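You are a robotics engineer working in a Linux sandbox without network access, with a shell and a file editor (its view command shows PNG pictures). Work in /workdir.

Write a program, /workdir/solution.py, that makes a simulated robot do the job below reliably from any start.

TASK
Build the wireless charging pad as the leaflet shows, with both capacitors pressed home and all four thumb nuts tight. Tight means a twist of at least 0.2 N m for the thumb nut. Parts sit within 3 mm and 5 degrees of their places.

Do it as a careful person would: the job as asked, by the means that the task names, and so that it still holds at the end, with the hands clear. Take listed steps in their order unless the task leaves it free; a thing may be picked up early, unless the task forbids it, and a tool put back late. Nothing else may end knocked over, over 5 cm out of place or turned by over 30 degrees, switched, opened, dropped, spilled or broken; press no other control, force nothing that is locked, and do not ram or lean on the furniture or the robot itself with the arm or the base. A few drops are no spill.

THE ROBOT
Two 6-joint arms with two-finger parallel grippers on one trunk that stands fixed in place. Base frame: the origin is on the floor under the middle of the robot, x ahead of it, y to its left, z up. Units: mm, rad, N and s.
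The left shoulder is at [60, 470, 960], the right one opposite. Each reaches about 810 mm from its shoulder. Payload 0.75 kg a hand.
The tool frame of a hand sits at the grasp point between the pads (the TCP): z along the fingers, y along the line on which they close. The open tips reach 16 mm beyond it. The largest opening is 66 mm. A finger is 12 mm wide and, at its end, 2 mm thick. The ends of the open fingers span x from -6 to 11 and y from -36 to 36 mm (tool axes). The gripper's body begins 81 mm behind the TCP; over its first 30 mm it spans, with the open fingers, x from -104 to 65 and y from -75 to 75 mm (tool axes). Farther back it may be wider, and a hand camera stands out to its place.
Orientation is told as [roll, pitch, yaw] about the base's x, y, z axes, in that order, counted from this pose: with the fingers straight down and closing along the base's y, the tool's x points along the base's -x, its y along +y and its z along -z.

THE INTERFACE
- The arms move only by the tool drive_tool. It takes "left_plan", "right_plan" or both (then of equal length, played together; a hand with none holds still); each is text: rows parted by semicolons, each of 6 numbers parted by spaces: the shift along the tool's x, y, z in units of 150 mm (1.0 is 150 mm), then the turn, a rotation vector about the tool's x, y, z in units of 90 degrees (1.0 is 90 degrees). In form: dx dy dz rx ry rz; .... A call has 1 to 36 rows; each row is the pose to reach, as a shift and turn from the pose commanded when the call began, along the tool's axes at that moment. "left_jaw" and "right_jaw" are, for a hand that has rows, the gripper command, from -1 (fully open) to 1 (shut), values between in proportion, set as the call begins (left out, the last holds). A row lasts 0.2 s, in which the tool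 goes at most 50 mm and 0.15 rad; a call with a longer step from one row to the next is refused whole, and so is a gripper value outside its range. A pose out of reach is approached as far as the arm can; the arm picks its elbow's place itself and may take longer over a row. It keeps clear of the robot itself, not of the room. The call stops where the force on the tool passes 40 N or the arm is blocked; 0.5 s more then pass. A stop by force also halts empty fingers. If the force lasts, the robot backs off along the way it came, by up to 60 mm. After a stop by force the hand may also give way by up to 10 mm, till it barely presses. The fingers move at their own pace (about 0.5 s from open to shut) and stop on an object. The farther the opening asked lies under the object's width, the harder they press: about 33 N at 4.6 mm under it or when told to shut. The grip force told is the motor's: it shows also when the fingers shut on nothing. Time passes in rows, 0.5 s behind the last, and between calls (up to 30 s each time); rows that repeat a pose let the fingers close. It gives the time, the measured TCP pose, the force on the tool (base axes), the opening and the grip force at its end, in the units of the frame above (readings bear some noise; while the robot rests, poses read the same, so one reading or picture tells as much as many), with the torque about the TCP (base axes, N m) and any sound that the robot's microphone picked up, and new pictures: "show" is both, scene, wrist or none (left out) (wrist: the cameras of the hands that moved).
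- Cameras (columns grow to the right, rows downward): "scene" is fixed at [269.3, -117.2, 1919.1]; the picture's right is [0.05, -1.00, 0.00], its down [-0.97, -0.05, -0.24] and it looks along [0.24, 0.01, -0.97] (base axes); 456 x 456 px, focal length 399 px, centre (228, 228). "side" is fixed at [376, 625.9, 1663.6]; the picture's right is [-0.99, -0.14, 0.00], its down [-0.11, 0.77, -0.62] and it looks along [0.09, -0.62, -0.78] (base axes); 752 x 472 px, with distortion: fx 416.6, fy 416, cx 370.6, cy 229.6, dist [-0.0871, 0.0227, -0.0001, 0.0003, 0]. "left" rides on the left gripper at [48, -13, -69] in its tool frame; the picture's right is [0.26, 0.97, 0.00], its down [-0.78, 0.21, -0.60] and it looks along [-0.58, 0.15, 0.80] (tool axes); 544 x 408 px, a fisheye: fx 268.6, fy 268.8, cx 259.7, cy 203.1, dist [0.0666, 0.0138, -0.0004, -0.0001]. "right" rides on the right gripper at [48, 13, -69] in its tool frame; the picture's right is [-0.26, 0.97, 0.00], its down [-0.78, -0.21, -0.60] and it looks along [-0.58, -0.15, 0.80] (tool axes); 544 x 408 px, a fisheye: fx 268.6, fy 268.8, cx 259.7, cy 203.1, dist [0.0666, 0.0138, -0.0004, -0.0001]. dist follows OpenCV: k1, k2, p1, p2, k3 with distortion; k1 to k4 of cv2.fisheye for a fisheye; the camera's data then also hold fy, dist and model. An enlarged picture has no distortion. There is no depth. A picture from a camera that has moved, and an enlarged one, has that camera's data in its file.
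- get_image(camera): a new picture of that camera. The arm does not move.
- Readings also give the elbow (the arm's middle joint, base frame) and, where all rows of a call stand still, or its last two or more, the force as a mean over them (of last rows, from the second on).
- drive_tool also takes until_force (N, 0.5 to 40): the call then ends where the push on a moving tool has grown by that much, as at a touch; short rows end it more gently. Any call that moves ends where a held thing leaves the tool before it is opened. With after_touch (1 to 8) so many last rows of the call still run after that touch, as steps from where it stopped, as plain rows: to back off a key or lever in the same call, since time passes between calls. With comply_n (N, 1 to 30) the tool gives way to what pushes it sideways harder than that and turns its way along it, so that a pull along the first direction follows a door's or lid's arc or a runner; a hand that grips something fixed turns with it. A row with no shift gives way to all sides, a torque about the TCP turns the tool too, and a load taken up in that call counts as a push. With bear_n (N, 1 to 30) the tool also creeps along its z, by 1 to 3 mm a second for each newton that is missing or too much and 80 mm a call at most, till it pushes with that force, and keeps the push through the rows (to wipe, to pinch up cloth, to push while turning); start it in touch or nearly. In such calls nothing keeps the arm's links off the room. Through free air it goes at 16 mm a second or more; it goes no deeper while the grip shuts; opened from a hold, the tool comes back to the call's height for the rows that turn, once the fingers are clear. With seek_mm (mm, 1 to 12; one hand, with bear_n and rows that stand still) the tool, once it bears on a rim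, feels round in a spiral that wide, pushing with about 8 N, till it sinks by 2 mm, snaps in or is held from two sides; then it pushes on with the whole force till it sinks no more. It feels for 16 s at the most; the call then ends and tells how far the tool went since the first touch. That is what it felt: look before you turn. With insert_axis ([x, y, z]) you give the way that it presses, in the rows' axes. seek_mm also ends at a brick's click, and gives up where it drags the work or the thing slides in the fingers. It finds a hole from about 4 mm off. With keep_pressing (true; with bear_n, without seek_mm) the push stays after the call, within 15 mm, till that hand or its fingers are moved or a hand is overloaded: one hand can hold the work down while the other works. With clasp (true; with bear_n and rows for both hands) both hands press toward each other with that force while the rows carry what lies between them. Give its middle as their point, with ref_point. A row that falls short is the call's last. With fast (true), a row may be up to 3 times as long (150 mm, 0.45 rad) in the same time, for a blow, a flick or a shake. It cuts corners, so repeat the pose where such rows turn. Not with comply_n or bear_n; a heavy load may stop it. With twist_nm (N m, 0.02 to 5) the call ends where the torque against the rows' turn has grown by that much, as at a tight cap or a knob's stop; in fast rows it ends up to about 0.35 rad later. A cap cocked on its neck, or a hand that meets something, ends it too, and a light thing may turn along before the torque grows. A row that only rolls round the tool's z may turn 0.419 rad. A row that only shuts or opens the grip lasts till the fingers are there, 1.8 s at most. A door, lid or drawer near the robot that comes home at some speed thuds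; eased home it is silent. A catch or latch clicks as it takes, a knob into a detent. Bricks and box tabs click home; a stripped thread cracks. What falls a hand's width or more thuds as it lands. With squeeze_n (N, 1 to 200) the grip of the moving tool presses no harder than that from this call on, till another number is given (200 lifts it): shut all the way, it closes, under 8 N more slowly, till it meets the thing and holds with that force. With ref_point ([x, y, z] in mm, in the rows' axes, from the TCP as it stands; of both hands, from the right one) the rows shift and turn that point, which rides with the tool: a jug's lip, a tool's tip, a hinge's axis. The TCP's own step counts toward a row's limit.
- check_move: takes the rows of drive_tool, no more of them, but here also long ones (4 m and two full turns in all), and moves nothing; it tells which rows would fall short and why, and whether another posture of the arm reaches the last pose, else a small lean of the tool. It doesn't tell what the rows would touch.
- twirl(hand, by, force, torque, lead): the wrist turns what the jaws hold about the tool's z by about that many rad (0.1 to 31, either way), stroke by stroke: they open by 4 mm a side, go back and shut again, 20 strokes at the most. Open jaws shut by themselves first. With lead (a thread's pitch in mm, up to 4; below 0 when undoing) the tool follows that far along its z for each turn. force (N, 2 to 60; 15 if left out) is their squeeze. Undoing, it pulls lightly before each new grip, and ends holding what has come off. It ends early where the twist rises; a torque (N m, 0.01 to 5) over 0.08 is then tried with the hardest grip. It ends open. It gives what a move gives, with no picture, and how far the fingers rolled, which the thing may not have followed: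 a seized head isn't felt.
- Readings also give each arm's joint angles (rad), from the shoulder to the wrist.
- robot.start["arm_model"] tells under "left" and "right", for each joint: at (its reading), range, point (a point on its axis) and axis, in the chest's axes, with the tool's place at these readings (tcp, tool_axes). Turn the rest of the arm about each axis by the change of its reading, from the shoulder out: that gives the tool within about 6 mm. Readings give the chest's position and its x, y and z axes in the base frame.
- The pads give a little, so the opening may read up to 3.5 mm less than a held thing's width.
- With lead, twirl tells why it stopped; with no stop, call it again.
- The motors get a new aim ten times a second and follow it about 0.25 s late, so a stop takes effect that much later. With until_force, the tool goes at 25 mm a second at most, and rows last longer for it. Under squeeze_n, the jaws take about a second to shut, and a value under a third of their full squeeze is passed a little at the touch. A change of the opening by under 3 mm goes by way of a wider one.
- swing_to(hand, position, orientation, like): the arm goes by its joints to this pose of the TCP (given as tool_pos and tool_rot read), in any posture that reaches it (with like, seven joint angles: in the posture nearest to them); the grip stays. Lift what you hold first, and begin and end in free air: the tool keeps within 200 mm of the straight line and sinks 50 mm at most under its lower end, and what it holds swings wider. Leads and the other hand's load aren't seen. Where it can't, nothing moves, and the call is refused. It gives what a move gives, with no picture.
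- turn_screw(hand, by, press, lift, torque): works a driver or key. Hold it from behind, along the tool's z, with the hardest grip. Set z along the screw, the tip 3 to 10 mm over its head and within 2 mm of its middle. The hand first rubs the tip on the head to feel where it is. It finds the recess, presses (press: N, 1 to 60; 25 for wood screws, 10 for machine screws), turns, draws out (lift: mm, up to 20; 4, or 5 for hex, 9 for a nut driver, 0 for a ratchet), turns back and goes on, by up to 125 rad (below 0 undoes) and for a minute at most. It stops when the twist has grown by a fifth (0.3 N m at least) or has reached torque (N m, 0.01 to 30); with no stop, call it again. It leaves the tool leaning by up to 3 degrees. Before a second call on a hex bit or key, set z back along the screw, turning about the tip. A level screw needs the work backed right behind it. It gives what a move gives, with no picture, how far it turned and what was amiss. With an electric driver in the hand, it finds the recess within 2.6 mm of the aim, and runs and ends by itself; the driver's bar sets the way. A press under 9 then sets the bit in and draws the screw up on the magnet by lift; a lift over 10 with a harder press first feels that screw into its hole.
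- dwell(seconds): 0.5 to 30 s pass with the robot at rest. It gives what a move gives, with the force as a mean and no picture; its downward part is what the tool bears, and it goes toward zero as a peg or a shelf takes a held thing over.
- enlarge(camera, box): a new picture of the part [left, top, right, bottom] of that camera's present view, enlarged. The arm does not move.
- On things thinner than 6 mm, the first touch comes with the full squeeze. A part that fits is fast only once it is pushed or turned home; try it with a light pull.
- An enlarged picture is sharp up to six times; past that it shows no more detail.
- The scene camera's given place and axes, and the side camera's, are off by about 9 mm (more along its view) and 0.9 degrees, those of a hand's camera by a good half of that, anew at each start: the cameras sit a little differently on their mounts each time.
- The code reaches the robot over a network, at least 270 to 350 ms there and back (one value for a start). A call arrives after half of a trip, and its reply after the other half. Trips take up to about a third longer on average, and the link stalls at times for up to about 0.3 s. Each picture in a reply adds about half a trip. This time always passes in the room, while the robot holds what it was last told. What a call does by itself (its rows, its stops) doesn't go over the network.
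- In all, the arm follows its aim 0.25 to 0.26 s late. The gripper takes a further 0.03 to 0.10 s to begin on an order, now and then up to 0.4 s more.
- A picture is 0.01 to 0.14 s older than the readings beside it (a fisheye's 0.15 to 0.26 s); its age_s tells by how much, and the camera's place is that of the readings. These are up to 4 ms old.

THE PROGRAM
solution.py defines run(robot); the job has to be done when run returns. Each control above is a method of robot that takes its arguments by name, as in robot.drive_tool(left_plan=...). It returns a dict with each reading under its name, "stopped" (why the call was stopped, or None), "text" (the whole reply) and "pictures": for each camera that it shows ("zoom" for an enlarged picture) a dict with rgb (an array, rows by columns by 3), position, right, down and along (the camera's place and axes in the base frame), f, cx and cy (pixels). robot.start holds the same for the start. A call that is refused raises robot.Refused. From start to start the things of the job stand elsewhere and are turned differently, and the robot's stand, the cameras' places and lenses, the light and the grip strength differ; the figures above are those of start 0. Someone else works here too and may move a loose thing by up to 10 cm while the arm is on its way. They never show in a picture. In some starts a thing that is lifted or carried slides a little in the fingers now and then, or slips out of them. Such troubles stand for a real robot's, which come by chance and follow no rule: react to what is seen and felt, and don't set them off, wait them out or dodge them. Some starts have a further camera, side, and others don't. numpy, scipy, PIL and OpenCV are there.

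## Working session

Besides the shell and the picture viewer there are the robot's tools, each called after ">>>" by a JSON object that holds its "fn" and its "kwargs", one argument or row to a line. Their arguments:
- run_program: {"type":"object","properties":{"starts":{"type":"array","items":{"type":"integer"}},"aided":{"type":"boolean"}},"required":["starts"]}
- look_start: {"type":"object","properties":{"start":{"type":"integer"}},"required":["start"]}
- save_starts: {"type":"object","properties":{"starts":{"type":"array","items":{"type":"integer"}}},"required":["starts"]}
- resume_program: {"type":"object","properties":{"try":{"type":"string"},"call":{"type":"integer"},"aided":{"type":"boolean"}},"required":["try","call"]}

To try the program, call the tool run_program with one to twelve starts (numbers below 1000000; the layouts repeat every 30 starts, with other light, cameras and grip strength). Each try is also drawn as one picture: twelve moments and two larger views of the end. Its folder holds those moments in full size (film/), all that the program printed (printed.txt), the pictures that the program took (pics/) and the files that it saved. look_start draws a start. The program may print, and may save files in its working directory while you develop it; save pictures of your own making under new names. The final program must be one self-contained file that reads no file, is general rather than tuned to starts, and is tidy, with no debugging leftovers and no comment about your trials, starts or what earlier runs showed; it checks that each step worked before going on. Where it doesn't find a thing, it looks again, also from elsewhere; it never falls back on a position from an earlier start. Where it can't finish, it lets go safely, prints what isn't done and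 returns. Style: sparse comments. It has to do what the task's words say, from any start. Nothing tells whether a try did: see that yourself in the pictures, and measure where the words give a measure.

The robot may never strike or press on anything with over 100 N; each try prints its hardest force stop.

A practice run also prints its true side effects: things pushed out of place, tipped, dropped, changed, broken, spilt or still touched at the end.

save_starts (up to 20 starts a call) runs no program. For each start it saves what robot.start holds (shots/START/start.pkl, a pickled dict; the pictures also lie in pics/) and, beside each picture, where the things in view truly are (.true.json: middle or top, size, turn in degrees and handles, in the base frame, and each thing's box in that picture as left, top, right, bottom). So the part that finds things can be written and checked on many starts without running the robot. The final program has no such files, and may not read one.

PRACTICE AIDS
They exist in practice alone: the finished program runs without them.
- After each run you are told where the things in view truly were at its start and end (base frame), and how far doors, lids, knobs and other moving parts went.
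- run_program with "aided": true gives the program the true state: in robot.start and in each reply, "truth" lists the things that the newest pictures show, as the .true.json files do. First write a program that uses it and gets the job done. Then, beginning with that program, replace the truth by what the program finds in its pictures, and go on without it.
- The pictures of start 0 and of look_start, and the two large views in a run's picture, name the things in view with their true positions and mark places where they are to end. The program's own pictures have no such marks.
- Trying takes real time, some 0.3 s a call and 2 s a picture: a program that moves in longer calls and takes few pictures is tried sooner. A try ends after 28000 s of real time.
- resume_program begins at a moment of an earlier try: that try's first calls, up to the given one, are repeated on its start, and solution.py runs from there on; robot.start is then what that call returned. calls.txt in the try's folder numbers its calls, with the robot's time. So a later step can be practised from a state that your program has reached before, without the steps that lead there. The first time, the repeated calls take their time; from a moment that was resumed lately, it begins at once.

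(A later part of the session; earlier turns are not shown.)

```bash
cd /workdir && wc -l src/*.py && cat build.sh && cat src/10_arm.py
```

```text
   370 src/10_arm.py
   291 src/20_sight.py
   146 src/30_parts.py
    62 src/35_relief.py
    87 src/40_find.py
   265 src/45_detect.py
   154 src/50_plan.py
   149 src/55_bench.py
   249 src/60_job.py
   467 src/70_work.py
    94 src/dev.py
  2334 total
#!/bin/bash
# dev build: build.sh ['extra python line' | file ...]
cd /workdir; cat src/[1-9]*.py src/dev.py > solution.py
for x in "$@"; do if [ -f "$x" ]; then cat "$x"; else echo "$x"; fi >> solution.py; done
python3 -m py_compile solution.py
"""Builds the wireless charging pad. Units: mm, rad, N."""
import contextlib
import copy
import itertools

import cv2
import numpy as np
from scipy import ndimage
from scipy.optimize import least_squares, linear_sum_assignment
from scipy.spatial.transform import Rotation

PI = np.pi
DEG = PI / 180
UP = np.array([0., 0., 1.])
BENCH = 740.


class Trouble(Exception):
    """A step did not work out."""


class Impasse(Exception):
    """The job can't be finished."""


# ---------------------------------------------------------------- rigid motions

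def rot_x(a):
    c, s = np.cos(a), np.sin(a)
    return np.array([[1, 0, 0], [0, c, -s], [0, s, c]])


def rot_y(a):
    c, s = np.cos(a), np.sin(a)
    return np.array([[c, 0, s], [0, 1, 0], [-s, 0, c]])


def rot_z(a):
    c, s = np.cos(a), np.sin(a)
    return np.array([[c, -s, 0], [s, c, 0], [0, 0, 1]])


def rot_exp(v):
    return cv2.Rodrigues(np.array(v, float))[0]


def rot_log(R):
    v = np.array([R[2, 1] - R[1, 2], R[0, 2] - R[2, 0], R[1, 0] - R[0, 1]]) / 2
    sine, cosine = norm(v), (R[0, 0] + R[1, 1] + R[2, 2] - 1) / 2
    if cosine < -.9:
        return Rotation.from_matrix(R[:3, :3]).as_rotvec()
    return v * (np.arctan2(sine, cosine) / sine if sine > 1e-9 else 1)


def pose(p=(0, 0, 0), R=None):
    T = np.eye(4)
    T[:3, 3] = p
    if R is not None:
        T[:3, :3] = R
    return T


def flat(x, y, z, yaw=0.):
    return pose((x, y, z), rot_z(yaw))


def inv(T):
    return pose(-T[:3, :3].T @ T[:3, 3], T[:3, :3].T)


def apply(T, P):
    return np.asarray(P, float) @ T[:3, :3].T + T[:3, 3]


def shifted(T, d):
    return pose(T[:3, 3] + d, T[:3, :3])


def raised(T, dz):
    return shifted(T, UP * dz)


def nudged(T, step):
    return pose(T[:3, 3] + step[:3], rot_exp(step[3:]) @ T[:3, :3])


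def difference(T, start):
    return np.r_[T[:3, 3] - start[:3, 3], rot_log(T @ inv(start))]


def mean_pose(poses):
    return nudged(poses[0], np.mean([difference(T, poses[0]) for T in poses], 0))


def yaw_of(T):
    return np.arctan2(T[1, 0], T[0, 0])


def tilt_of(T):
    return np.arccos(np.clip(T[2, 2], -1, 1))


def wrap(a, period=2 * PI):
    return (a + period / 2) % period - period / 2


def norm(v):
    return float(np.linalg.norm(v))


def unit(v):
    return v / np.maximum(np.linalg.norm(v, axis=-1, keepdims=True), 1e-9)


def span(low, high, spacing):
    return np.linspace(low, high, int(np.ceil((high - low) / spacing)) + 1)


def gap(A, B):
    return norm(A[:2, 3] - B[:2, 3])


def alike(A, B, shift, turn):
    miss = difference(A, B)
    return norm(miss[:3]) < shift and norm(miss[3:]) < turn


def about(point, R):
    return pose(point - R @ point, R)


# ---------------------------------------------------------------- arm kinematics

SHOULDER = {'left': np.array([60., 470., 960.]), 'right': np.array([60., -470., 960.])}
UPPER, FORE, HAND = 305.85, 300., 199.7
DOWN = np.diag([-1., 1., -1.])
FLANGE = np.array([[0., 0., 1.], [0., 1., 0.], [-1., 0., 0.]])
STIFFNESS = np.array([65., 200., 120., 30., 32., 7.]) * 1000


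def chain(side, q):
    """The tool's pose, and a point on each joint's axis with that axis."""
    A0 = rot_z(q[0])
    A1 = A0 @ rot_y(q[1])
    A2 = A1 @ rot_y(q[2])
    A3 = A2 @ rot_x(q[3])
    A4 = A3 @ rot_y(q[4])
    s = SHOULDER[side]
    e = s + UPPER * A1[:, 0]
    w = e + FORE * A2[:, 0]
    T = pose(w + HAND * A4[:, 0], A4 @ rot_x(q[5]) @ FLANGE)
    return T, np.array([s, s, e, w, w, w]), np.array([UP, A0[:, 1], A0[:, 1], A2[:, 0], A3[:, 1], A4[:, 0]])


def fk(side, q):
    return chain(side, q)[0]


def jacobian(side, q):
    T, points, axes = chain(side, q)
    return np.vstack([np.cross(axes, T[:3, 3] - points).T, axes.T])


def ik(side, T):
    """The joint angles for a pose of the tool, or for an array of poses."""
    x, y, z = np.moveaxis(T[..., :3, 3] - HAND * T[..., :3, 2] - SHOULDER[side], -1, 0)
    bend = np.arccos(np.clip((x * x + y * y + z * z - UPPER ** 2 - FORE ** 2) / (2 * UPPER * FORE), -1, 1))
    waist = np.arctan2(y, x)
    lift = -np.arctan2(z, np.hypot(x, y)) - np.arctan2(FORE * np.sin(bend), UPPER + FORE * np.cos(bend))
    cw, sw, cp, sp = np.cos(waist), np.sin(waist), np.cos(lift + bend), np.sin(lift + bend)
    forearm = np.stack([cw * cp, sw * cp, -sp, -sw, cw, 0 * cw, cw * sp, sw * sp, cp], -1).reshape(np.shape(x) + (3, 3))
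    M = forearm @ T[..., :3, :3] @ FLANGE.T
    return np.stack([waist, lift, bend, np.arctan2(M[..., 1, 0], -M[..., 2, 0]),
                     np.arccos(np.clip(M[..., 0, 0], -1, 1)), np.arctan2(M[..., 0, 1], M[..., 0, 2])], -1)


def tool_at(p, yaw=0., lean=0., cant=0.):
    """Fingers down, turned by yaw; lean swings the tips away from the camera's side, cant along the jaws."""
    return pose(p, rot_z(yaw) @ rot_y(-lean) @ rot_x(cant) @ DOWN)


def weight_on(side, q):
    """The arm's own weight as each joint bears it, in rough proportion."""
    T, _, axes = chain(side, q)
    hand = axes @ np.cross(T[:3, 2], -UP)
    a, b = np.cos(q[1]), np.cos(q[1] + q[2])
    return np.array([0, .65 * a + .34 * b + .12 * hand[1], b, hand[3], hand[4], 0])


def between(side, A, B):
    """A straight way from A to B on which the wrist rolls within its range."""
    def split(T):
        q = ik(side, T)
        M = rot_z(-q[0]) @ T[:3, :3] @ DOWN
        axis = np.cross(UP, M[:, 2])
        swing = unit(axis) * tilt_of(M)
        roll = yaw_of(rot_exp(-swing) @ M)
        roll += 2 * PI * np.round((-q[5] - roll) / (2 * PI))
        return np.r_[T[:3, 3], swing, q[0], roll]

    a, b = split(A), split(B)

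    def at(t):
        v = a + (b - a) * t
        return pose(v[:3], rot_z(v[6]) @ rot_exp(v[3:6]) @ rot_z(v[7]) @ DOWN)

    turn = np.hypot(abs(b[6] + b[7] - a[6] - a[7]), norm(b[3:6] - a[3:6]) + abs(b[6] - a[6]) * max(norm(a[3:6]), norm(b[3:6])))
    return at, norm(b[:3] - a[:3]), turn


def way(side, A, B, step):
    """The poses of the rows from A to B; the last rows are short."""
    at, length, turn = between(side, A, B)
    steps, last = [], 2.5
    while sum(steps) < max(length, turn * step / .125, 1e-6):
        steps.append(min(last, step))
        last *= 2.2
    if len(steps) > 4:
        steps.append(steps[-1] / 3)
    return [at(t) for t in np.cumsum(steps[::-1]) / sum(steps)]


def within_reach(side, T):
    wrist = T[:3, 3] - HAND * T[:3, 2] - SHOULDER[side]
    return shifted(T, -unit(wrist) * max(norm(wrist) - 594, 0))


class Arm:
    """One soft arm. Its aims are set off by each joint's sag and friction, so that it stops where it is meant to."""

    SAG = np.array([0, 26., 11.9, 7.3, 7.3, 0]) / 1000
    PLAY = np.array([4.2, 13., 8.5, 2.4, 2., 4.8]) / 1000
    STILL = np.array([.5, .6, .8, 1.2, 1.5, 2.]) / 1000
    RUN_UP = np.array([18, 40, 30]) / 1000

    def __init__(self, robot, side):
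        self.robot, self.side = robot, side
        self.offset, self.root = np.zeros(6), np.eye(4)
        self.bias, self.clicked = {1: np.zeros(6), -1: np.zeros(6)}, False
        self.load, self.gain, self.mounts = 0., np.ones(3), []
        self.note(robot.start)
        self.mount = self.told_mount
        self.aim, self.synced, self.parked = self.read.copy(), False, False

    def note(self, reply):
        side = self.side
        self.reply = reply
        turn = Rotation.from_euler('xyz', reply[side + '_tool_rot']).as_matrix()
        self.read = pose(reply[side + '_tool_pos'], turn @ DOWN)
        self.width = float(reply[side + '_gripper_width'])
        heard = str(reply.get('heard'))
        self.clicked = ('snap' in heard or self.clicked) and 'pop' not in heard.split('snap')[-1]
        self.picture = (reply.get('pictures') or {}).get(side)
        if self.picture is not None:
            if len(self.mounts) < 10:
                self.mounts.append(inv(self.read) @ camera_pose(self.picture))
                self.told_mount = mean_pose(self.mounts)
            self.read = camera_pose(self.picture) @ inv(self.told_mount)
        self.q = ik(side, self.read)

    @property
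    def tool(self):
        return self.root @ fk(self.side, self.q + self.offset)

    def joints_for(self, T):
        return ik(self.side, inv(self.root) @ T) - self.offset

    def give(self, q, force):
        return jacobian(self.side, q)[:3].T @ force / STIFFNESS

    def aim_for(self, q, sense=0., push=0.):
        sag = self.SAG * weight_on(self.side, q) + self.give(q, -UP * self.load - push)
        return fk(self.side, q - sag + sense * self.PLAY)

    def senses(self, joints):
        """The way that each joint last went, row by row."""
        sense, turned = np.zeros(6), self.q
        for q in joints:
            moved = np.abs(q - turned) > self.STILL
            sense, turned = np.where(moved, np.sign(q - turned), sense), np.where(moved, q, turned)
            yield sense

    def aims_along(self, poses, push=0.):
        joints = self.joints_for(np.array(poses))
        return [self.aim_for(q, sense, push) for q, sense in zip(joints, self.senses(joints))]

    def rows_for(self, aims):
        rows = []
        for T in aims:
            D = inv(self.aim) @ T
            rows.append(' '.join('%.6f' % v for v in np.r_[D[:3, 3] / 150, rot_log(D) / (PI / 2)]))
        return '; '.join(rows)

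    def sync(self):
        """Makes the commanded pose a known one. Needs free air."""
        T = self.aim_for(self.q)
        turn = Rotation.from_matrix(T[:3, :3] @ DOWN).as_euler('xyz')
        self.note(self.robot.swing_to(hand=self.side, position=T[:3, 3].tolist(), orientation=turn.tolist()))
        self.aim, self.synced = T, True

    def drive(self, aims, jaw=None, look=False, **options):
        aims = close_steps(self.aim, aims + aims[-1:] * (1 + look), 147. if options.get('fast') else 49.)
        self.parked = False
        for k in range(0, len(aims), 36):
            rows = aims[k:k + 36]
            call = {self.side + '_plan': self.rows_for(rows), **options}
            if jaw is not None:
                call[self.side + '_jaw'] = float(np.clip(1 - jaw / 33, -1, 1))
            if look and k + 36 >= len(aims):
                call['show'] = 'wrist'
            self.note(self.robot.drive_tool(**call))
            self.aim = rows[-1]
            if self.reply['stopped']:
                self.aim, self.synced = self.read.copy(), False
                raise Trouble(self.reply['stopped'])
            if 'out of reach' in self.reply['text']:
                self.aim, self.synced = self.aim_for(self.q), False
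                raise Trouble('the %s arm fell short' % self.side)

    def follow(self, poses, push=0., **options):
        self.drive(self.aims_along(poses, push), **options)

    def move(self, goal, step=30., **options):
        self.follow(way(self.side, self.tool, goal, step), **options)

    def rise(self, height, **options):
        self.move(within_reach(self.side, raised(self.tool, height)), 15., **options)

    def home_in(self, goal, onward, **options):
        """Comes down on the goal by a run-up that leaves the joints set to sink so far onward,
        and learns by how much that misses."""
        low, q, high = (self.joints_for(raised(goal, z)) for z in (-onward, 0, 12))
        elbow, (_, points, axes) = 1 if low[2] > high[2] else -1, chain(self.side, high)
        slant = np.cross(points[3] - points[:3], axes[:3]).T @ (self.RUN_UP * (1, 1, elbow))
        run_up = [12 * UP + t * slant for t in (1, 1, 1, .75, .5, .25, 0)] + [8 * UP, 4 * UP, 0 * UP]
        *_, sense = self.senses(self.joints_for(np.array([shifted(goal, d) for d in run_up])))
        end = self.aim_for(q + self.bias[elbow], np.r_[1, 1, elbow, sense[3:]])
        clear = [raised(self.tool, z) for z in span(0, max(goal[2, 3] + 16 - self.tool[2, 3], 0), 8)[1:]]
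        aims = self.aims_along(clear) if clear else []
        self.drive(aims + close_steps((aims or [self.aim])[-1], [shifted(end, d) for d in run_up], 16.), **options)
        self.bias[elbow] = np.clip(self.bias[elbow] + .35 * np.clip(q - self.q, -.006, .006), -.01, .01)
        log('home', self.side[0], elbow, difference(self.tool, goal) * K, 'bias', self.bias[elbow] * 1000, 'q2 %.2f' % self.q[2])

    def sink(self, depth, **options):
        self.drive([raised(self.aim, -z) for z in span(0, depth, 4.5)[1:]], **options)

    def push_harder(self, force):
        self.drive([fk(self.side, ik(self.side, self.aim) + self.give(self.q, force))] * 2)

    def relax(self):
        self.drive([self.aim_for(self.q)])

    def set_jaws(self, opening, **options):
        self.drive([self.aim] * 3, jaw=opening, **options)


def close_steps(start, aims, longest=49.):
    """Splits rows that are longer than a row may be."""
    out = []
    for T in aims:
        d, w = T[:3, 3] - start[:3, 3], rot_log(T @ inv(start))
        n = int(max(norm(d), norm(w) * 333) / longest) + 1
        out += [pose(start[:3, 3] + d * k / n, rot_exp(w * k / n) @ start[:3, :3]) for k in range(1, n)] + [T]
        start = T
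    return out


def camera_pose(picture):
    axes = np.array([picture['right'], picture['down'], picture['along']], float).T
    return pose(picture['position'], Rotation.from_matrix(axes).as_matrix())
```

```bash
cd /workdir && cat src/70_work.py
```

```text
# ---------------------------------------------------------------- the job

LOOK_HEIGHT, HOVER = 45., 4.
SLIP_ANGLES = [[0], [-6, -3], [3, 6], range(-24, -8, 3), range(9, 25, 3)]


class Grip:
    """A part in a hand: the hold in which it was taken, its pose in the tool's frame, and by how much the camera misjudges that."""

    def __init__(self, part, hold, held):
        self.arm, self.part, self.hold, self.held = hold.arm, part, hold, held
        self.skew, self.seen = np.eye(4), False

    def tool_for(self, T):
        return T @ inv(self.held)

    def lost(self):
        return self.arm.width < self.hold.width - 6

    def learn_skew(self, fit, eye):
        """While the part still rests, its height and pitch are better known than they can be seen."""
        tool, spread = self.arm.tool, np.array([.3, .003] if self.part.flat else [.6, .012])
        sight, pitch = np.r_[unit(apply(tool, PINCH) - eye), 0, 0, 0], np.r_[0, 0, 0, tool[:3, 1]]
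        doubt = np.linalg.inv(fit.weight) + np.outer(sight, sight) + np.outer(pitch, pitch) * 1e-4
        known = np.array([np.r_[UP, 0, 0, 0], pitch])
        miss = known @ difference(self.hold.part, fit.pose)
        if abs(miss[0]) < 3 and abs(miss[1]) < .055:
            step = doubt @ known.T @ np.linalg.solve(known @ doubt @ known.T + np.diag(spread ** 2), miss)
            self.skew = inv(tool) @ nudged(fit.pose, step) @ inv(fit.pose) @ tool
            log('skew', miss * (1, 57.3), step * K)


class Target:
    """Where a seat truly lies, about the place at which it is seen, going by the tries that missed it.
    It tends to lie a little short of that along the line of sight."""

    SPOTS = grid(steps_to(3.1, .3), steps_to(3.1, .3), [0])

    def __init__(self, kind, sight):
        off = self.SPOTS + sight * (1, 1, 0) * (1. if kind.round else .35)
        self.slack, self.odds = kind.slack, np.exp(-(off ** 2).sum(1) / .6 + .7 * (off @ unit(sight * (1, 1, 0))) ** 2)

    def missed_at(self, miss):
        self.odds *= np.clip(np.linalg.norm(self.SPOTS[:, :2] - miss[:2], axis=1) / self.slack - .35, .1, 1)

    def best(self):
        distances = np.linalg.norm(self.SPOTS - self.SPOTS[:, None], axis=2)
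        return self.SPOTS[(np.exp(-(distances / self.slack) ** 2) @ self.odds).argmax()]


class Job(Scout):
    def __init__(self, robot):
        super().__init__(robot)
        self.grip, self.shaken = None, False

    def reach_for(self, arm, tool, opening):
        for _ in range(3):
            arm.home_in(raised(tool, 22), 22, jaw=opening)
            if gap(arm.tool, tool) < 1.3:
                break
        arm.sink(arm.tool[2, 3] - tool[2, 3])
        if arm.tool[2, 3] - tool[2, 3] > 1.3:
            arm.sink(min(arm.tool[2, 3] - tool[2, 3], 3))
        log('reached', difference(arm.tool, tool) * K)
        if not alike(arm.tool, tool, 5., .06):
            raise Trouble('the fingers met something')

    def close_on(self, arm, width, squeeze=200, **options):
        arm.set_jaws(0., squeeze_n=squeeze, **options)
        log('shut', arm.width, 'of', width, arm.reply[arm.side + '_grip_force'])
        if not -3.2 < arm.width - width < 1.5:
            raise Trouble('the jaws did not close on what was meant')

    def let_go(self, arm, opening):
        arm.relax()
        arm.load, self.grip = 0., None
        arm.set_jaws(opening)
        arm.rise(55, look=True)
        return view_from(arm)

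    def side_view(self, arm, part, tool):
        """A look at the part from well aside of where the camera is with the tool in that pose; at a lying capacitor, from one end."""
        point = part.pose[:3, 3]
        poses = np.array([looking_at(arm, point, 175, turn, high=0.) for turn in steps_to(2.1, .3)])
        sights = unit((np.array([tool, *poses]) @ arm.mount)[:, :3, 3] - point)
        roll = np.abs(arm.joints_for(poses)[:, 5] - arm.joints_for(tool)[5])
        end_on = np.minimum(np.abs(sights[1:] @ part.pose[:3, 2]), .5) * (part.kind is CAPACITOR)
        return self.look_from(arm, poses[(strain(arm, poses) + 12 * np.maximum(sights[1:] @ sights[0], .78) + .3 * roll - 16 * end_on).argmin()])

    def approach(self, part, hold):
        """Looks at a part from over its grasp. False if the grasp has to be planned anew."""
        arm, before, over = hold.arm, part.pose, within_reach(hold.arm.side, raised(hold.tool, LOOK_HEIGHT))
        plain = part.flat and (part.kind is not CAPACITOR or abs(before[2, 2]) > .9)
        views = [] if plain else [self.side_view(arm, part, over)]
        if not self.refit(part, [self.visit(arm, over, jaw=66.)] + views):
            return False
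        after = part.kind.nearest(part.pose, before)
        hold.part, hold.tool = (after @ inv(before) @ T for T in (hold.part, hold.tool))
        part.stuck = self.bench.wedged(part)
        return alike(after, before, 3., .1) and not part.stuck

    def take(self, part, hold):
        """False if the part turned over as the jaws closed."""
        arm = hold.arm
        part.misses.append(hold.tool)
        self.reach_for(arm, hold.tool, hold.opening)
        held = inv(arm.tool) @ hold.part
        held[1, 3] = (inv(hold.tool) @ hold.part)[1, 3]
        self.close_on(arm, hold.width, look=True)
        self.grip, arm.clicked = Grip(part, hold, held), False
        if self.fit_held(resting=True) < part.kind.sure - .06 * len(part.misses):
            self.find_again(part, [self.let_go(arm, hold.opening)])
            return False
        part.misses.pop()
        arm.load = part.kind.weight
        arm.rise(LOOK_HEIGHT)
        self.check_grip()
        return True

    def check_grip(self):
        grip = self.grip
        if grip.lost():
            raise Trouble('a %s slipped out of the hand' % grip.part.kind.name)
        grip.part.pose = grip.arm.tool @ grip.held

    def fit_held(self, resting=False):
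        """Sees how the part sits in the hand, and tells how well that suits the picture."""
        self.check_grip()
        grip = self.grip
        arm, part, kind, seen = grip.arm, grip.part, grip.part.kind, inv(grip.skew) @ grip.held
        tool, view, guess = arm.tool, view_from(arm).among(self.bench.shapes(part, BACKDROP, STAND)), arm.tool @ seen
        axes, spin = np.kron(np.eye(2), tool[:3, :3]), np.r_[0, 0, 0, guess[:3, 2]] * .06 * (kind.round or kind is COIL)
        prior = np.linalg.inv(axes @ np.diag([1.2, .3, 1.2, .008, .05, .008]) ** 2 @ axes.T + np.outer(spin, spin))
        fit = Fit([view], kind.shape, guess, prior, 4., doubtful=True)
        to_beat = fit.support + .12
        for angles in SLIP_ANGLES if fit.support < .72 else ():
            slips = [difference(tool @ shifted(about(PINCH - 4 * UP, rot_y(a * DEG)), (x, 0, z)) @ seen, guess)
                     for x, z, a in grid(steps_to(7.5, 1.5), steps_to(7.5, 1.5), angles)]
            other = Fit([view], kind.shape, roughly(view, kind.shape, guess, slips), prior, 5., doubtful=True)
            if other.support > to_beat:
                fit, to_beat = other, other.support + .03
        still = Fit([view], kind.shape, guess, prior * 400, 3., doubtful=True)
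        shift = np.linalg.norm(view.project(apply(fit.pose, kind.shape.points)) - view.project(apply(guess, kind.shape.points)), axis=1)
        changed = resting or not grip.seen or np.mean(shift ** 2) > 1.2 and fit.support > still.support + .12
        log('held %.2f/%.2f' % (fit.support, still.support), fit.count, 'px %.1f' % np.mean(shift ** 2) ** .5, 'NEW' if changed else '', difference(inv(tool) @ fit.pose, seen) * K, 'w %.1f' % arm.width)
        snap('held', fit, kind, guess, [view], tool=tool)
        if changed and fit.support > .35:
            if resting:
                grip.learn_skew(fit, view.eye)
            grip.held, grip.seen = grip.skew @ inv(tool) @ fit.pose, True
            part.pose = tool @ grip.held
        return fit.support

    def hold_at(self, places, prices=0.):
        """The best way to bring the held part to one of some places, or None."""
        grip = self.grip
        ways = Ways([grip.arm], self.bench.relief(grip.part), grip.part.kind, places, inv(grip.held)[None], np.array([grip.hold.width]))
        costs = ways.cost[:, 0, 0] + prices
        return ways.hold(costs.argmin(), 0, 0) if costs.min(initial=NEVER) < NEVER else None

    def set_down(self, hold):
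        grip = self.grip
        arm, part = grip.arm, grip.part
        self.visit(arm, raised(grip.tool_for(hold.part), 28), grip)
        self.fit_held()
        goal = grip.tool_for(hold.part)
        arm.home_in(raised(goal, 6), 6)
        arm.sink(arm.tool[2, 3] - goal[2, 3] + 2)
        log('down', difference(arm.tool, goal) * K)
        part.pose, part.misses = shifted(hold.part, (arm.tool - goal)[:3, 3] * (1, 1, 0)), []
        part.flat = part.flat or not alike(hold.part, grip.hold.part, 3., .1)
        self.refit(part, [self.let_go(arm, hold.opening)])

    def set_aside(self):
        """Sets the held part down wherever there is room, or else where it was."""
        arm, part = self.grip.arm, self.grip.part
        spots = [lambda p, easy=easy: stretch(arm, p, easy) + np.linalg.norm(p - part.pose[:3, 3], axis=1) / 250 for easy in (400., 520.)]
        self.set_down(self.hold_at(*parking_places(self.bench.relief(part), self.bench.surfaces(), part.kind, spots, 5)) or self.grip.hold)

    def sight_seat(self, seat):
        """From the newest picture: the tool's pose for the held part in its seat."""
        self.fit_held()
        return self.grip.tool_for(self.fit_base(view_from(self.grip.arm)) @ seat)

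    def line_up(self, seat, offset):
        """Brings the held part just over its seat."""
        arm, kind = self.grip.arm, self.grip.part.kind
        goal = self.sight_seat(seat)
        for attempt in range(4):
            arm.home_in(shifted(goal, offset + UP * (kind.entry + HOVER)), min(kind.entry, 12) + HOVER, look=True)
            goal = self.sight_seat(seat)
            miss = difference(arm.tool, shifted(goal, offset))
            log('lined up', offset[:2], miss * K)
            if norm(miss[:2]) + abs(miss[5]) * kind.shape.radius * (not kind.round) < kind.slack + .1 * attempt and norm(miss[3:5]) < .03:
                break
        return goal

    def lower(self, goal):
        """Lowers the held part step by step. Tells whether it went in, and how far off it was as it met the seat."""
        arm, kind = self.grip.arm, self.grip.part.kind
        aimed = height = arm.tool[2, 3] - goal[2, 3]
        step, give, miss = height - kind.entry + 4.5, 2.5, difference(arm.tool, goal)
        while True:
            arm.sink(step)
            aimed, height = aimed - step, arm.tool[2, 3] - goal[2, 3]
            log('lower', aimed, difference(arm.tool, goal) * K, np.array(arm.reply[arm.side + '_wrist_force']))
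            if height - aimed > give or aimed < kind.stop - 1 and height < kind.stop + .8:
                return height < kind.stop + 2, miss
            step, give = min(max(aimed - kind.stop + 1.5, 2.), 6. if height > kind.entry - 18 else 14.), 5.

    def press_home(self, goal):
        """As lower, for a capacitor: pushes it harder and harder till it clicks."""
        arm = self.grip.arm
        arm.sink(arm.tool[2, 3] - goal[2, 3] - 3.5)
        miss = difference(arm.tool, goal)
        for _ in range(7):
            log('press', difference(arm.tool, goal) * K, np.array(arm.reply[arm.side + '_wrist_force']))
            if not arm.clicked:
                arm.push_harder(-2.5 * UP)
        return arm.clicked, miss

    def seat(self, hold, seat):
        """Puts the held part in its seat and looks whether it is."""
        grip, bench = self.grip, self.bench
        arm, part, kind = grip.arm, grip.part, grip.part.kind
        turned = seat @ kind.nearest(np.eye(4), inv(bench.base @ seat) @ hold.part)
        view = self.visit(arm, raised(grip.tool_for(bench.base @ turned), kind.entry + HOVER + 25), grip)
        target = Target(kind, unit(apply(arm.tool, PINCH) - view.eye))
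        for _ in range(6):
            goal = self.line_up(turned, target.best())
            entered, miss = self.press_home(goal) if kind is CAPACITOR else self.lower(goal)
            if entered and not arm.clicked:
                arm.drive([arm.aim], look=True)
                goal = self.sight_seat(turned)
                log('in', difference(part.pose, goal @ grip.held) * K)
                entered = sits(kind, part.pose, goal @ grip.held, 3.5)
            if entered:
                part.pose, part.flat, part.latched = arm.tool @ grip.held, False, arm.clicked
                return self.inspect(part, self.let_go(arm, hold.opening))
            target.missed_at(miss)
            arm.rise(goal[2, 3] + kind.entry + HOVER + 18 - arm.tool[2, 3], look=True)
        bench.misses.append(goal)
        self.set_aside()

    def inspect(self, part, view):
        views = [view, self.side_view(view.arm, part, view.arm.tool)]
        if not self.seen_in_seat(part, views, part.kind.sure):
            self.find_again(part, views)

    def carry(self, part, take, leave, seat=None):
        log('carry', part.kind.name, show(take), '->', show(leave), 'seat' if seat is not None else 'stop')
        if not (self.approach(part, take) and self.take(part, take)):
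            return
        if not alike(self.grip.tool_for(leave.part), leave.tool, 3., .07):
            leave = self.hold_at([leave.part])
        if leave is None:
            self.set_aside()
        elif seat is None:
            self.set_down(leave)
        else:
            self.seat(leave, seat)

    def make_room(self, part):
        """Moves a neighbour of a part that can't be taken: one that alone bars the way, or else the nearest."""
        def urgency(other):
            return Ways(self.arms, bench.relief(part, other), part.kind, [part.pose]).cost.min() >= NEVER, gap(other.pose, part.pose)

        bench = self.bench
        if self.refit(part, self.look_round(part.pose[:3, 3])) and bench.next_carry(self.arms, part.kind)[1] is None:
            near = [(Shape([rod('unknown', 0, 0, (140, 0), (140, 30))], 100.), flat(*part.pose[:2, 3], BENCH))]
            for other in sorted((other for other in bench.in_the_way(near, 0) if other is not part), key=urgency):
                take, leave = bench.carry_aside(self.arms, other, near)
                if take:
                    return self.carry(other, take, leave)
            raise Trouble('a %s is out of reach' % part.kind.name)

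    def recover(self):
        """After a mishap: empties the hand and lifts it."""
        for arm in self.arms:
            grip = self.grip if self.grip and self.grip.arm is arm else None
            holding = grip and not grip.lost() and not arm.clicked
            if grip and not holding:
                self.grip, arm.load, grip.part.pose, grip.part.latched = None, 0., arm.tool @ grip.held, arm.clicked
            if not arm.parked:
                if not holding:
                    arm.set_jaws(min(arm.width + 10, 66.))
                arm.rise(70 if arm.tool[2, 3] < BENCH + 170 else 0)
            if not arm.synced:
                arm.sync()
            if holding:
                self.set_aside()
            elif grip:
                self.find_again(grip.part)
        if self.bench.lost:
            self.find_base_again()

    def persist(self, done, step, tries, what=''):
        """Repeats a step until its work is done."""
        for left in range(tries, -1, -1):
            try:
                if self.shaken:
                    self.recover()
                    self.shaken = False
                if done():
                    return
                if overdue(self): break  # dev
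                checkpoint(self)
                if left:
                    step()
            except (Trouble, self.robot.Refused, ValueError, np.linalg.LinAlgError) as trouble:
                log('TROUBLE', trouble if isinstance(trouble, Trouble) else traceback.format_exc())
                self.shaken = True
        raise Impasse(what)

    def clear_lane(self, goal):
        bench = self.bench
        lane = bench.lane_to(goal)
        for part in bench.in_the_way(lane, 6):
            take, leave = bench.carry_aside(self.arms, part, lane)
            if take:
                return self.carry(part, take, leave)
        self.make_room(part)

    def slide_base(self):
        """Slides the base to the work place by its post, or by the coil's hub on that."""
        bench, goal = self.bench, self.bench.work_place()
        grasps, width = (POST_GRASPS, 20.) if bench.free_seats(COIL) else (COIL.seats[0] @ COIL.grasps, COIL.widths[0])
        room, _ = crowding(bench.relief(), bench.base @ grasps, np.full(len(grasps), width + 10))
        costs = np.array([room + strain(arm, bench.base @ grasps) + strain(arm, goal @ grasps) for arm in self.arms])
        which, best = np.unravel_index(costs.argmin(), costs.shape)
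        arm, grasp = self.arms[which], grasps[best]
        log('slide', arm.side, costs.min(), difference(goal, bench.base) * K)
        if costs.min() >= NEVER:
            raise Trouble('the base is out of reach')
        base = self.fit_base(self.visit(arm, raised(bench.base @ grasp, LOOK_HEIGHT), jaw=66.))
        self.reach_for(arm, base @ grasp, width + 16)
        self.close_on(arm, width, look=True)
        self.fit_base(view_from(arm))
        level, onward, lead = arm.tool, unit(difference(goal, bench.base)[:3]), np.zeros(6)
        for _ in range(int(gap(goal, bench.base) / 30) + 10):
            miss, held, before = difference(bench.work_place(), bench.base), inv(arm.tool) @ bench.base, arm.tool
            if miss[:3] @ onward < 2.2:
                break
            step = miss * min(30 / norm(miss[:3]), .65)
            step[5] = np.clip(miss[5], -.06, .06)
            place = about(bench.base[:3, 3], rot_z(step[5])) @ shifted(before, step[:3])
            arm.move(nudged(place, lead + difference(level, before) * (0, 0, 1, 0, 0, 0)), 8., push=3.5 * onward, look=True)
            lead = np.clip(lead + difference(place, arm.tool) * (.7, .7, 0, 0, 0, .5), -30, 30)
            bench.move_base(level_base(arm.tool @ held))
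            self.fit_base(view_from(arm))
            log('sliding', difference(bench.base, bench.work_place()) * K, difference(arm.tool, place) * K, lead * K)
        self.fit_base(self.let_go(arm, width + 16))

    def place_base(self):
        """Brings the base within easy reach, as far as that can be done."""
        bench, goal = self.bench, self.bench.work_place()
        if not bench.base_placed(15):
            with contextlib.suppress(Impasse):
                self.persist(lambda: not bench.in_the_way(bench.lane_to(goal), 6), lambda: self.clear_lane(goal), 20)
                self.persist(lambda: bench.base_placed(7), self.slide_base, 5)

    def mount_next(self, kind):
        bench = self.bench
        slack = [part for part in bench.parts if part.kind is NUT and part.seat is not None and not part.tight]
        if slack:
            return self.tighten(slack[0])
        if not bench.loose(kind):
            return self.search(kind)
        if all(part.stuck for part in bench.loose(kind)):
            raise Impasse('a %s is stuck fast on the rim of a tray' % kind.name)
        if any(part.kind is not kind for part in bench.on_base()):
            return self.clear_lane(bench.base)
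        part, take, leave, seat = bench.next_carry(self.arms, kind)
        if take is None:
            self.make_room(part)
        else:
            self.carry(part, take, leave, seat)

    def sight_nut(self, nut, view):
        """The base as the view shows it, and how high the nut stands over its seat."""
        base = self.fit_base(view)
        seat, view, prior = base @ nut.seat, view.among(self.bench.shapes(nut)), belief(.05, .05, 3, .002, .002, .002)
        fit = Fit([view], NUT.shape, raised(seat, nut.height), prior, 5., doubtful=True)
        if fit.support < .6:
            fit = max((Fit([view], NUT.shape, raised(seat, z), prior, 5., doubtful=True) for z in (0, 3, 6)), key=lambda fit: fit.support)
        log('nut %.2f' % fit.support, fit.count, 'seen %.2f expected %.2f' % (fit.pose[2, 3] - seat[2, 3], nut.height))
        snap('nut', fit, NUT, seat, [view])
        height = fit.pose[2, 3] - seat[2, 3] if fit.support > .5 else nut.height
        nut.height += min(.2 * (height - nut.height), .1) * (fit.support > .6)
        return base, height

    def clinch(self, nut, arm, poses):
        """Turns the nut with the hardest grip, on past where the twist has risen, so that the jaws slip. Gives the poses gone through."""
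        self.close_on(arm, NUT_WIDTH)
        twists, high, k = [0.], [], 0
        while k < len(poses) - 1 and not nut.tight:
            ahead = poses[k + 1:k + (2 if max(twists[-2:]) > .17 else 3)]
            arm.follow(ahead)
            k += len(ahead)
            twists.append(np.dot(arm.reply[arm.side + '_moment'], arm.tool[:3, 2]) / arm.tool[2, 2])
            high += [k] * int(twists[-1] > .22)
            nut.tight = len(high) > 2 and k > high[0] + 5
        log('clinch', k, *['%d' % (100 * v) for v in twists[1:]], 'tight' * nut.tight, 'g %.0f' % arm.reply[arm.side + '_grip_force'], difference(arm.tool, poses[k]) * K)
        return poses[:k + 1]

    def tighten(self, nut):
        """Runs a nut down with a light grip, stroke by stroke, and clinches it."""
        arm, stroke = self.bench.best_stroke(self.arms, nut)
        pace, opening = 2 if stroke[0][2, 2] < -.99 else 1, NUT_WIDTH + 14
        log('tighten', arm.side, len(stroke), 'lean %.0f' % (np.arccos(min(-stroke[0][2, 2], 1)) / DEG))
        over = raised(self.bench.base @ stroke[0], LOOK_HEIGHT)
        base, _ = self.sight_nut(nut, self.visit(arm, over, jaw=66.))
        self.reach_for(arm, base @ stroke[0], opening)
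        for _ in range(4 + 8 * STEPS_A_TURN // len(stroke)):
            poses = [raised(T, -2 * PITCH * k / STEPS_A_TURN) for k, T in enumerate(base @ stroke)]
            if nut.height > .5:
                poses = poses[:int((nut.height - .25) / PITCH * STEPS_A_TURN)]
                nut.height -= PITCH * (len(poses) - 1) / STEPS_A_TURN
                arm.follow(poses[:1] * 3 + poses[::pace] + poses[-1:], jaw=NUT_WIDTH - 2.6, fast=True)
                log('spun', len(poses), difference(arm.tool, poses[-1]) * K, 'g %.0f' % arm.reply[arm.side + '_grip_force'])
            else:
                poses, nut.height = self.clinch(nut, arm, poses), 0.
            if nut.tight:
                break
            arm.follow(poses[-1:] * 2 + poses[::-1 - pace] + poses[:1], jaw=opening, fast=True, look=True)
            base, _ = self.sight_nut(nut, view_from(arm))
        clinched, nut.tight = nut.tight, False
        _, height = self.sight_nut(nut, self.let_go(arm, opening))
        nut.tight = clinched and (height < 1.5 or self.sight_nut(nut, self.visit(arm, over))[1] < 1.5)

    def build(self):
        bench = self.bench
        if not bench.fixtures:  # dev
            self.persist(lambda: all(arm.synced for arm in self.arms), lambda: [arm.sync() for arm in self.arms], 3, 'the arms do not move')
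        self.persist(lambda: bench.fixtures, self.get_bearings, 4, 'the base and the trays were not found')
        for kind in stages(self):
            if kind in (BAR, SPACER) and not bench.complete(kind):
                self.place_base()
            self.persist(lambda: bench.complete(kind), lambda: self.mount_next(kind), 10 + 8 * len(kind.seats), 'not every %s is fitted' % kind.name)

    def withdraw(self):
        """Leaves the hands empty and clear of the work."""
        for _ in range(3):
            try:
                if self.shaken:
                    self.recover()
                for arm in self.arms:
                    self.park(arm)
                return
            except (Trouble, self.robot.Refused) as trouble:
                log('TROUBLE', trouble)
                self.shaken, self.bench.lost = True, False
        print('Not done: the hands could not be withdrawn.')


def run(robot):
    job = resume(robot) or Job(Spy(robot))
    watch(job)
    try:
        job.build()
    except Impasse as impasse:
        print('Not done: %s.' % impasse)
    checkpoint(job)
    job.withdraw()
    log('END')
```

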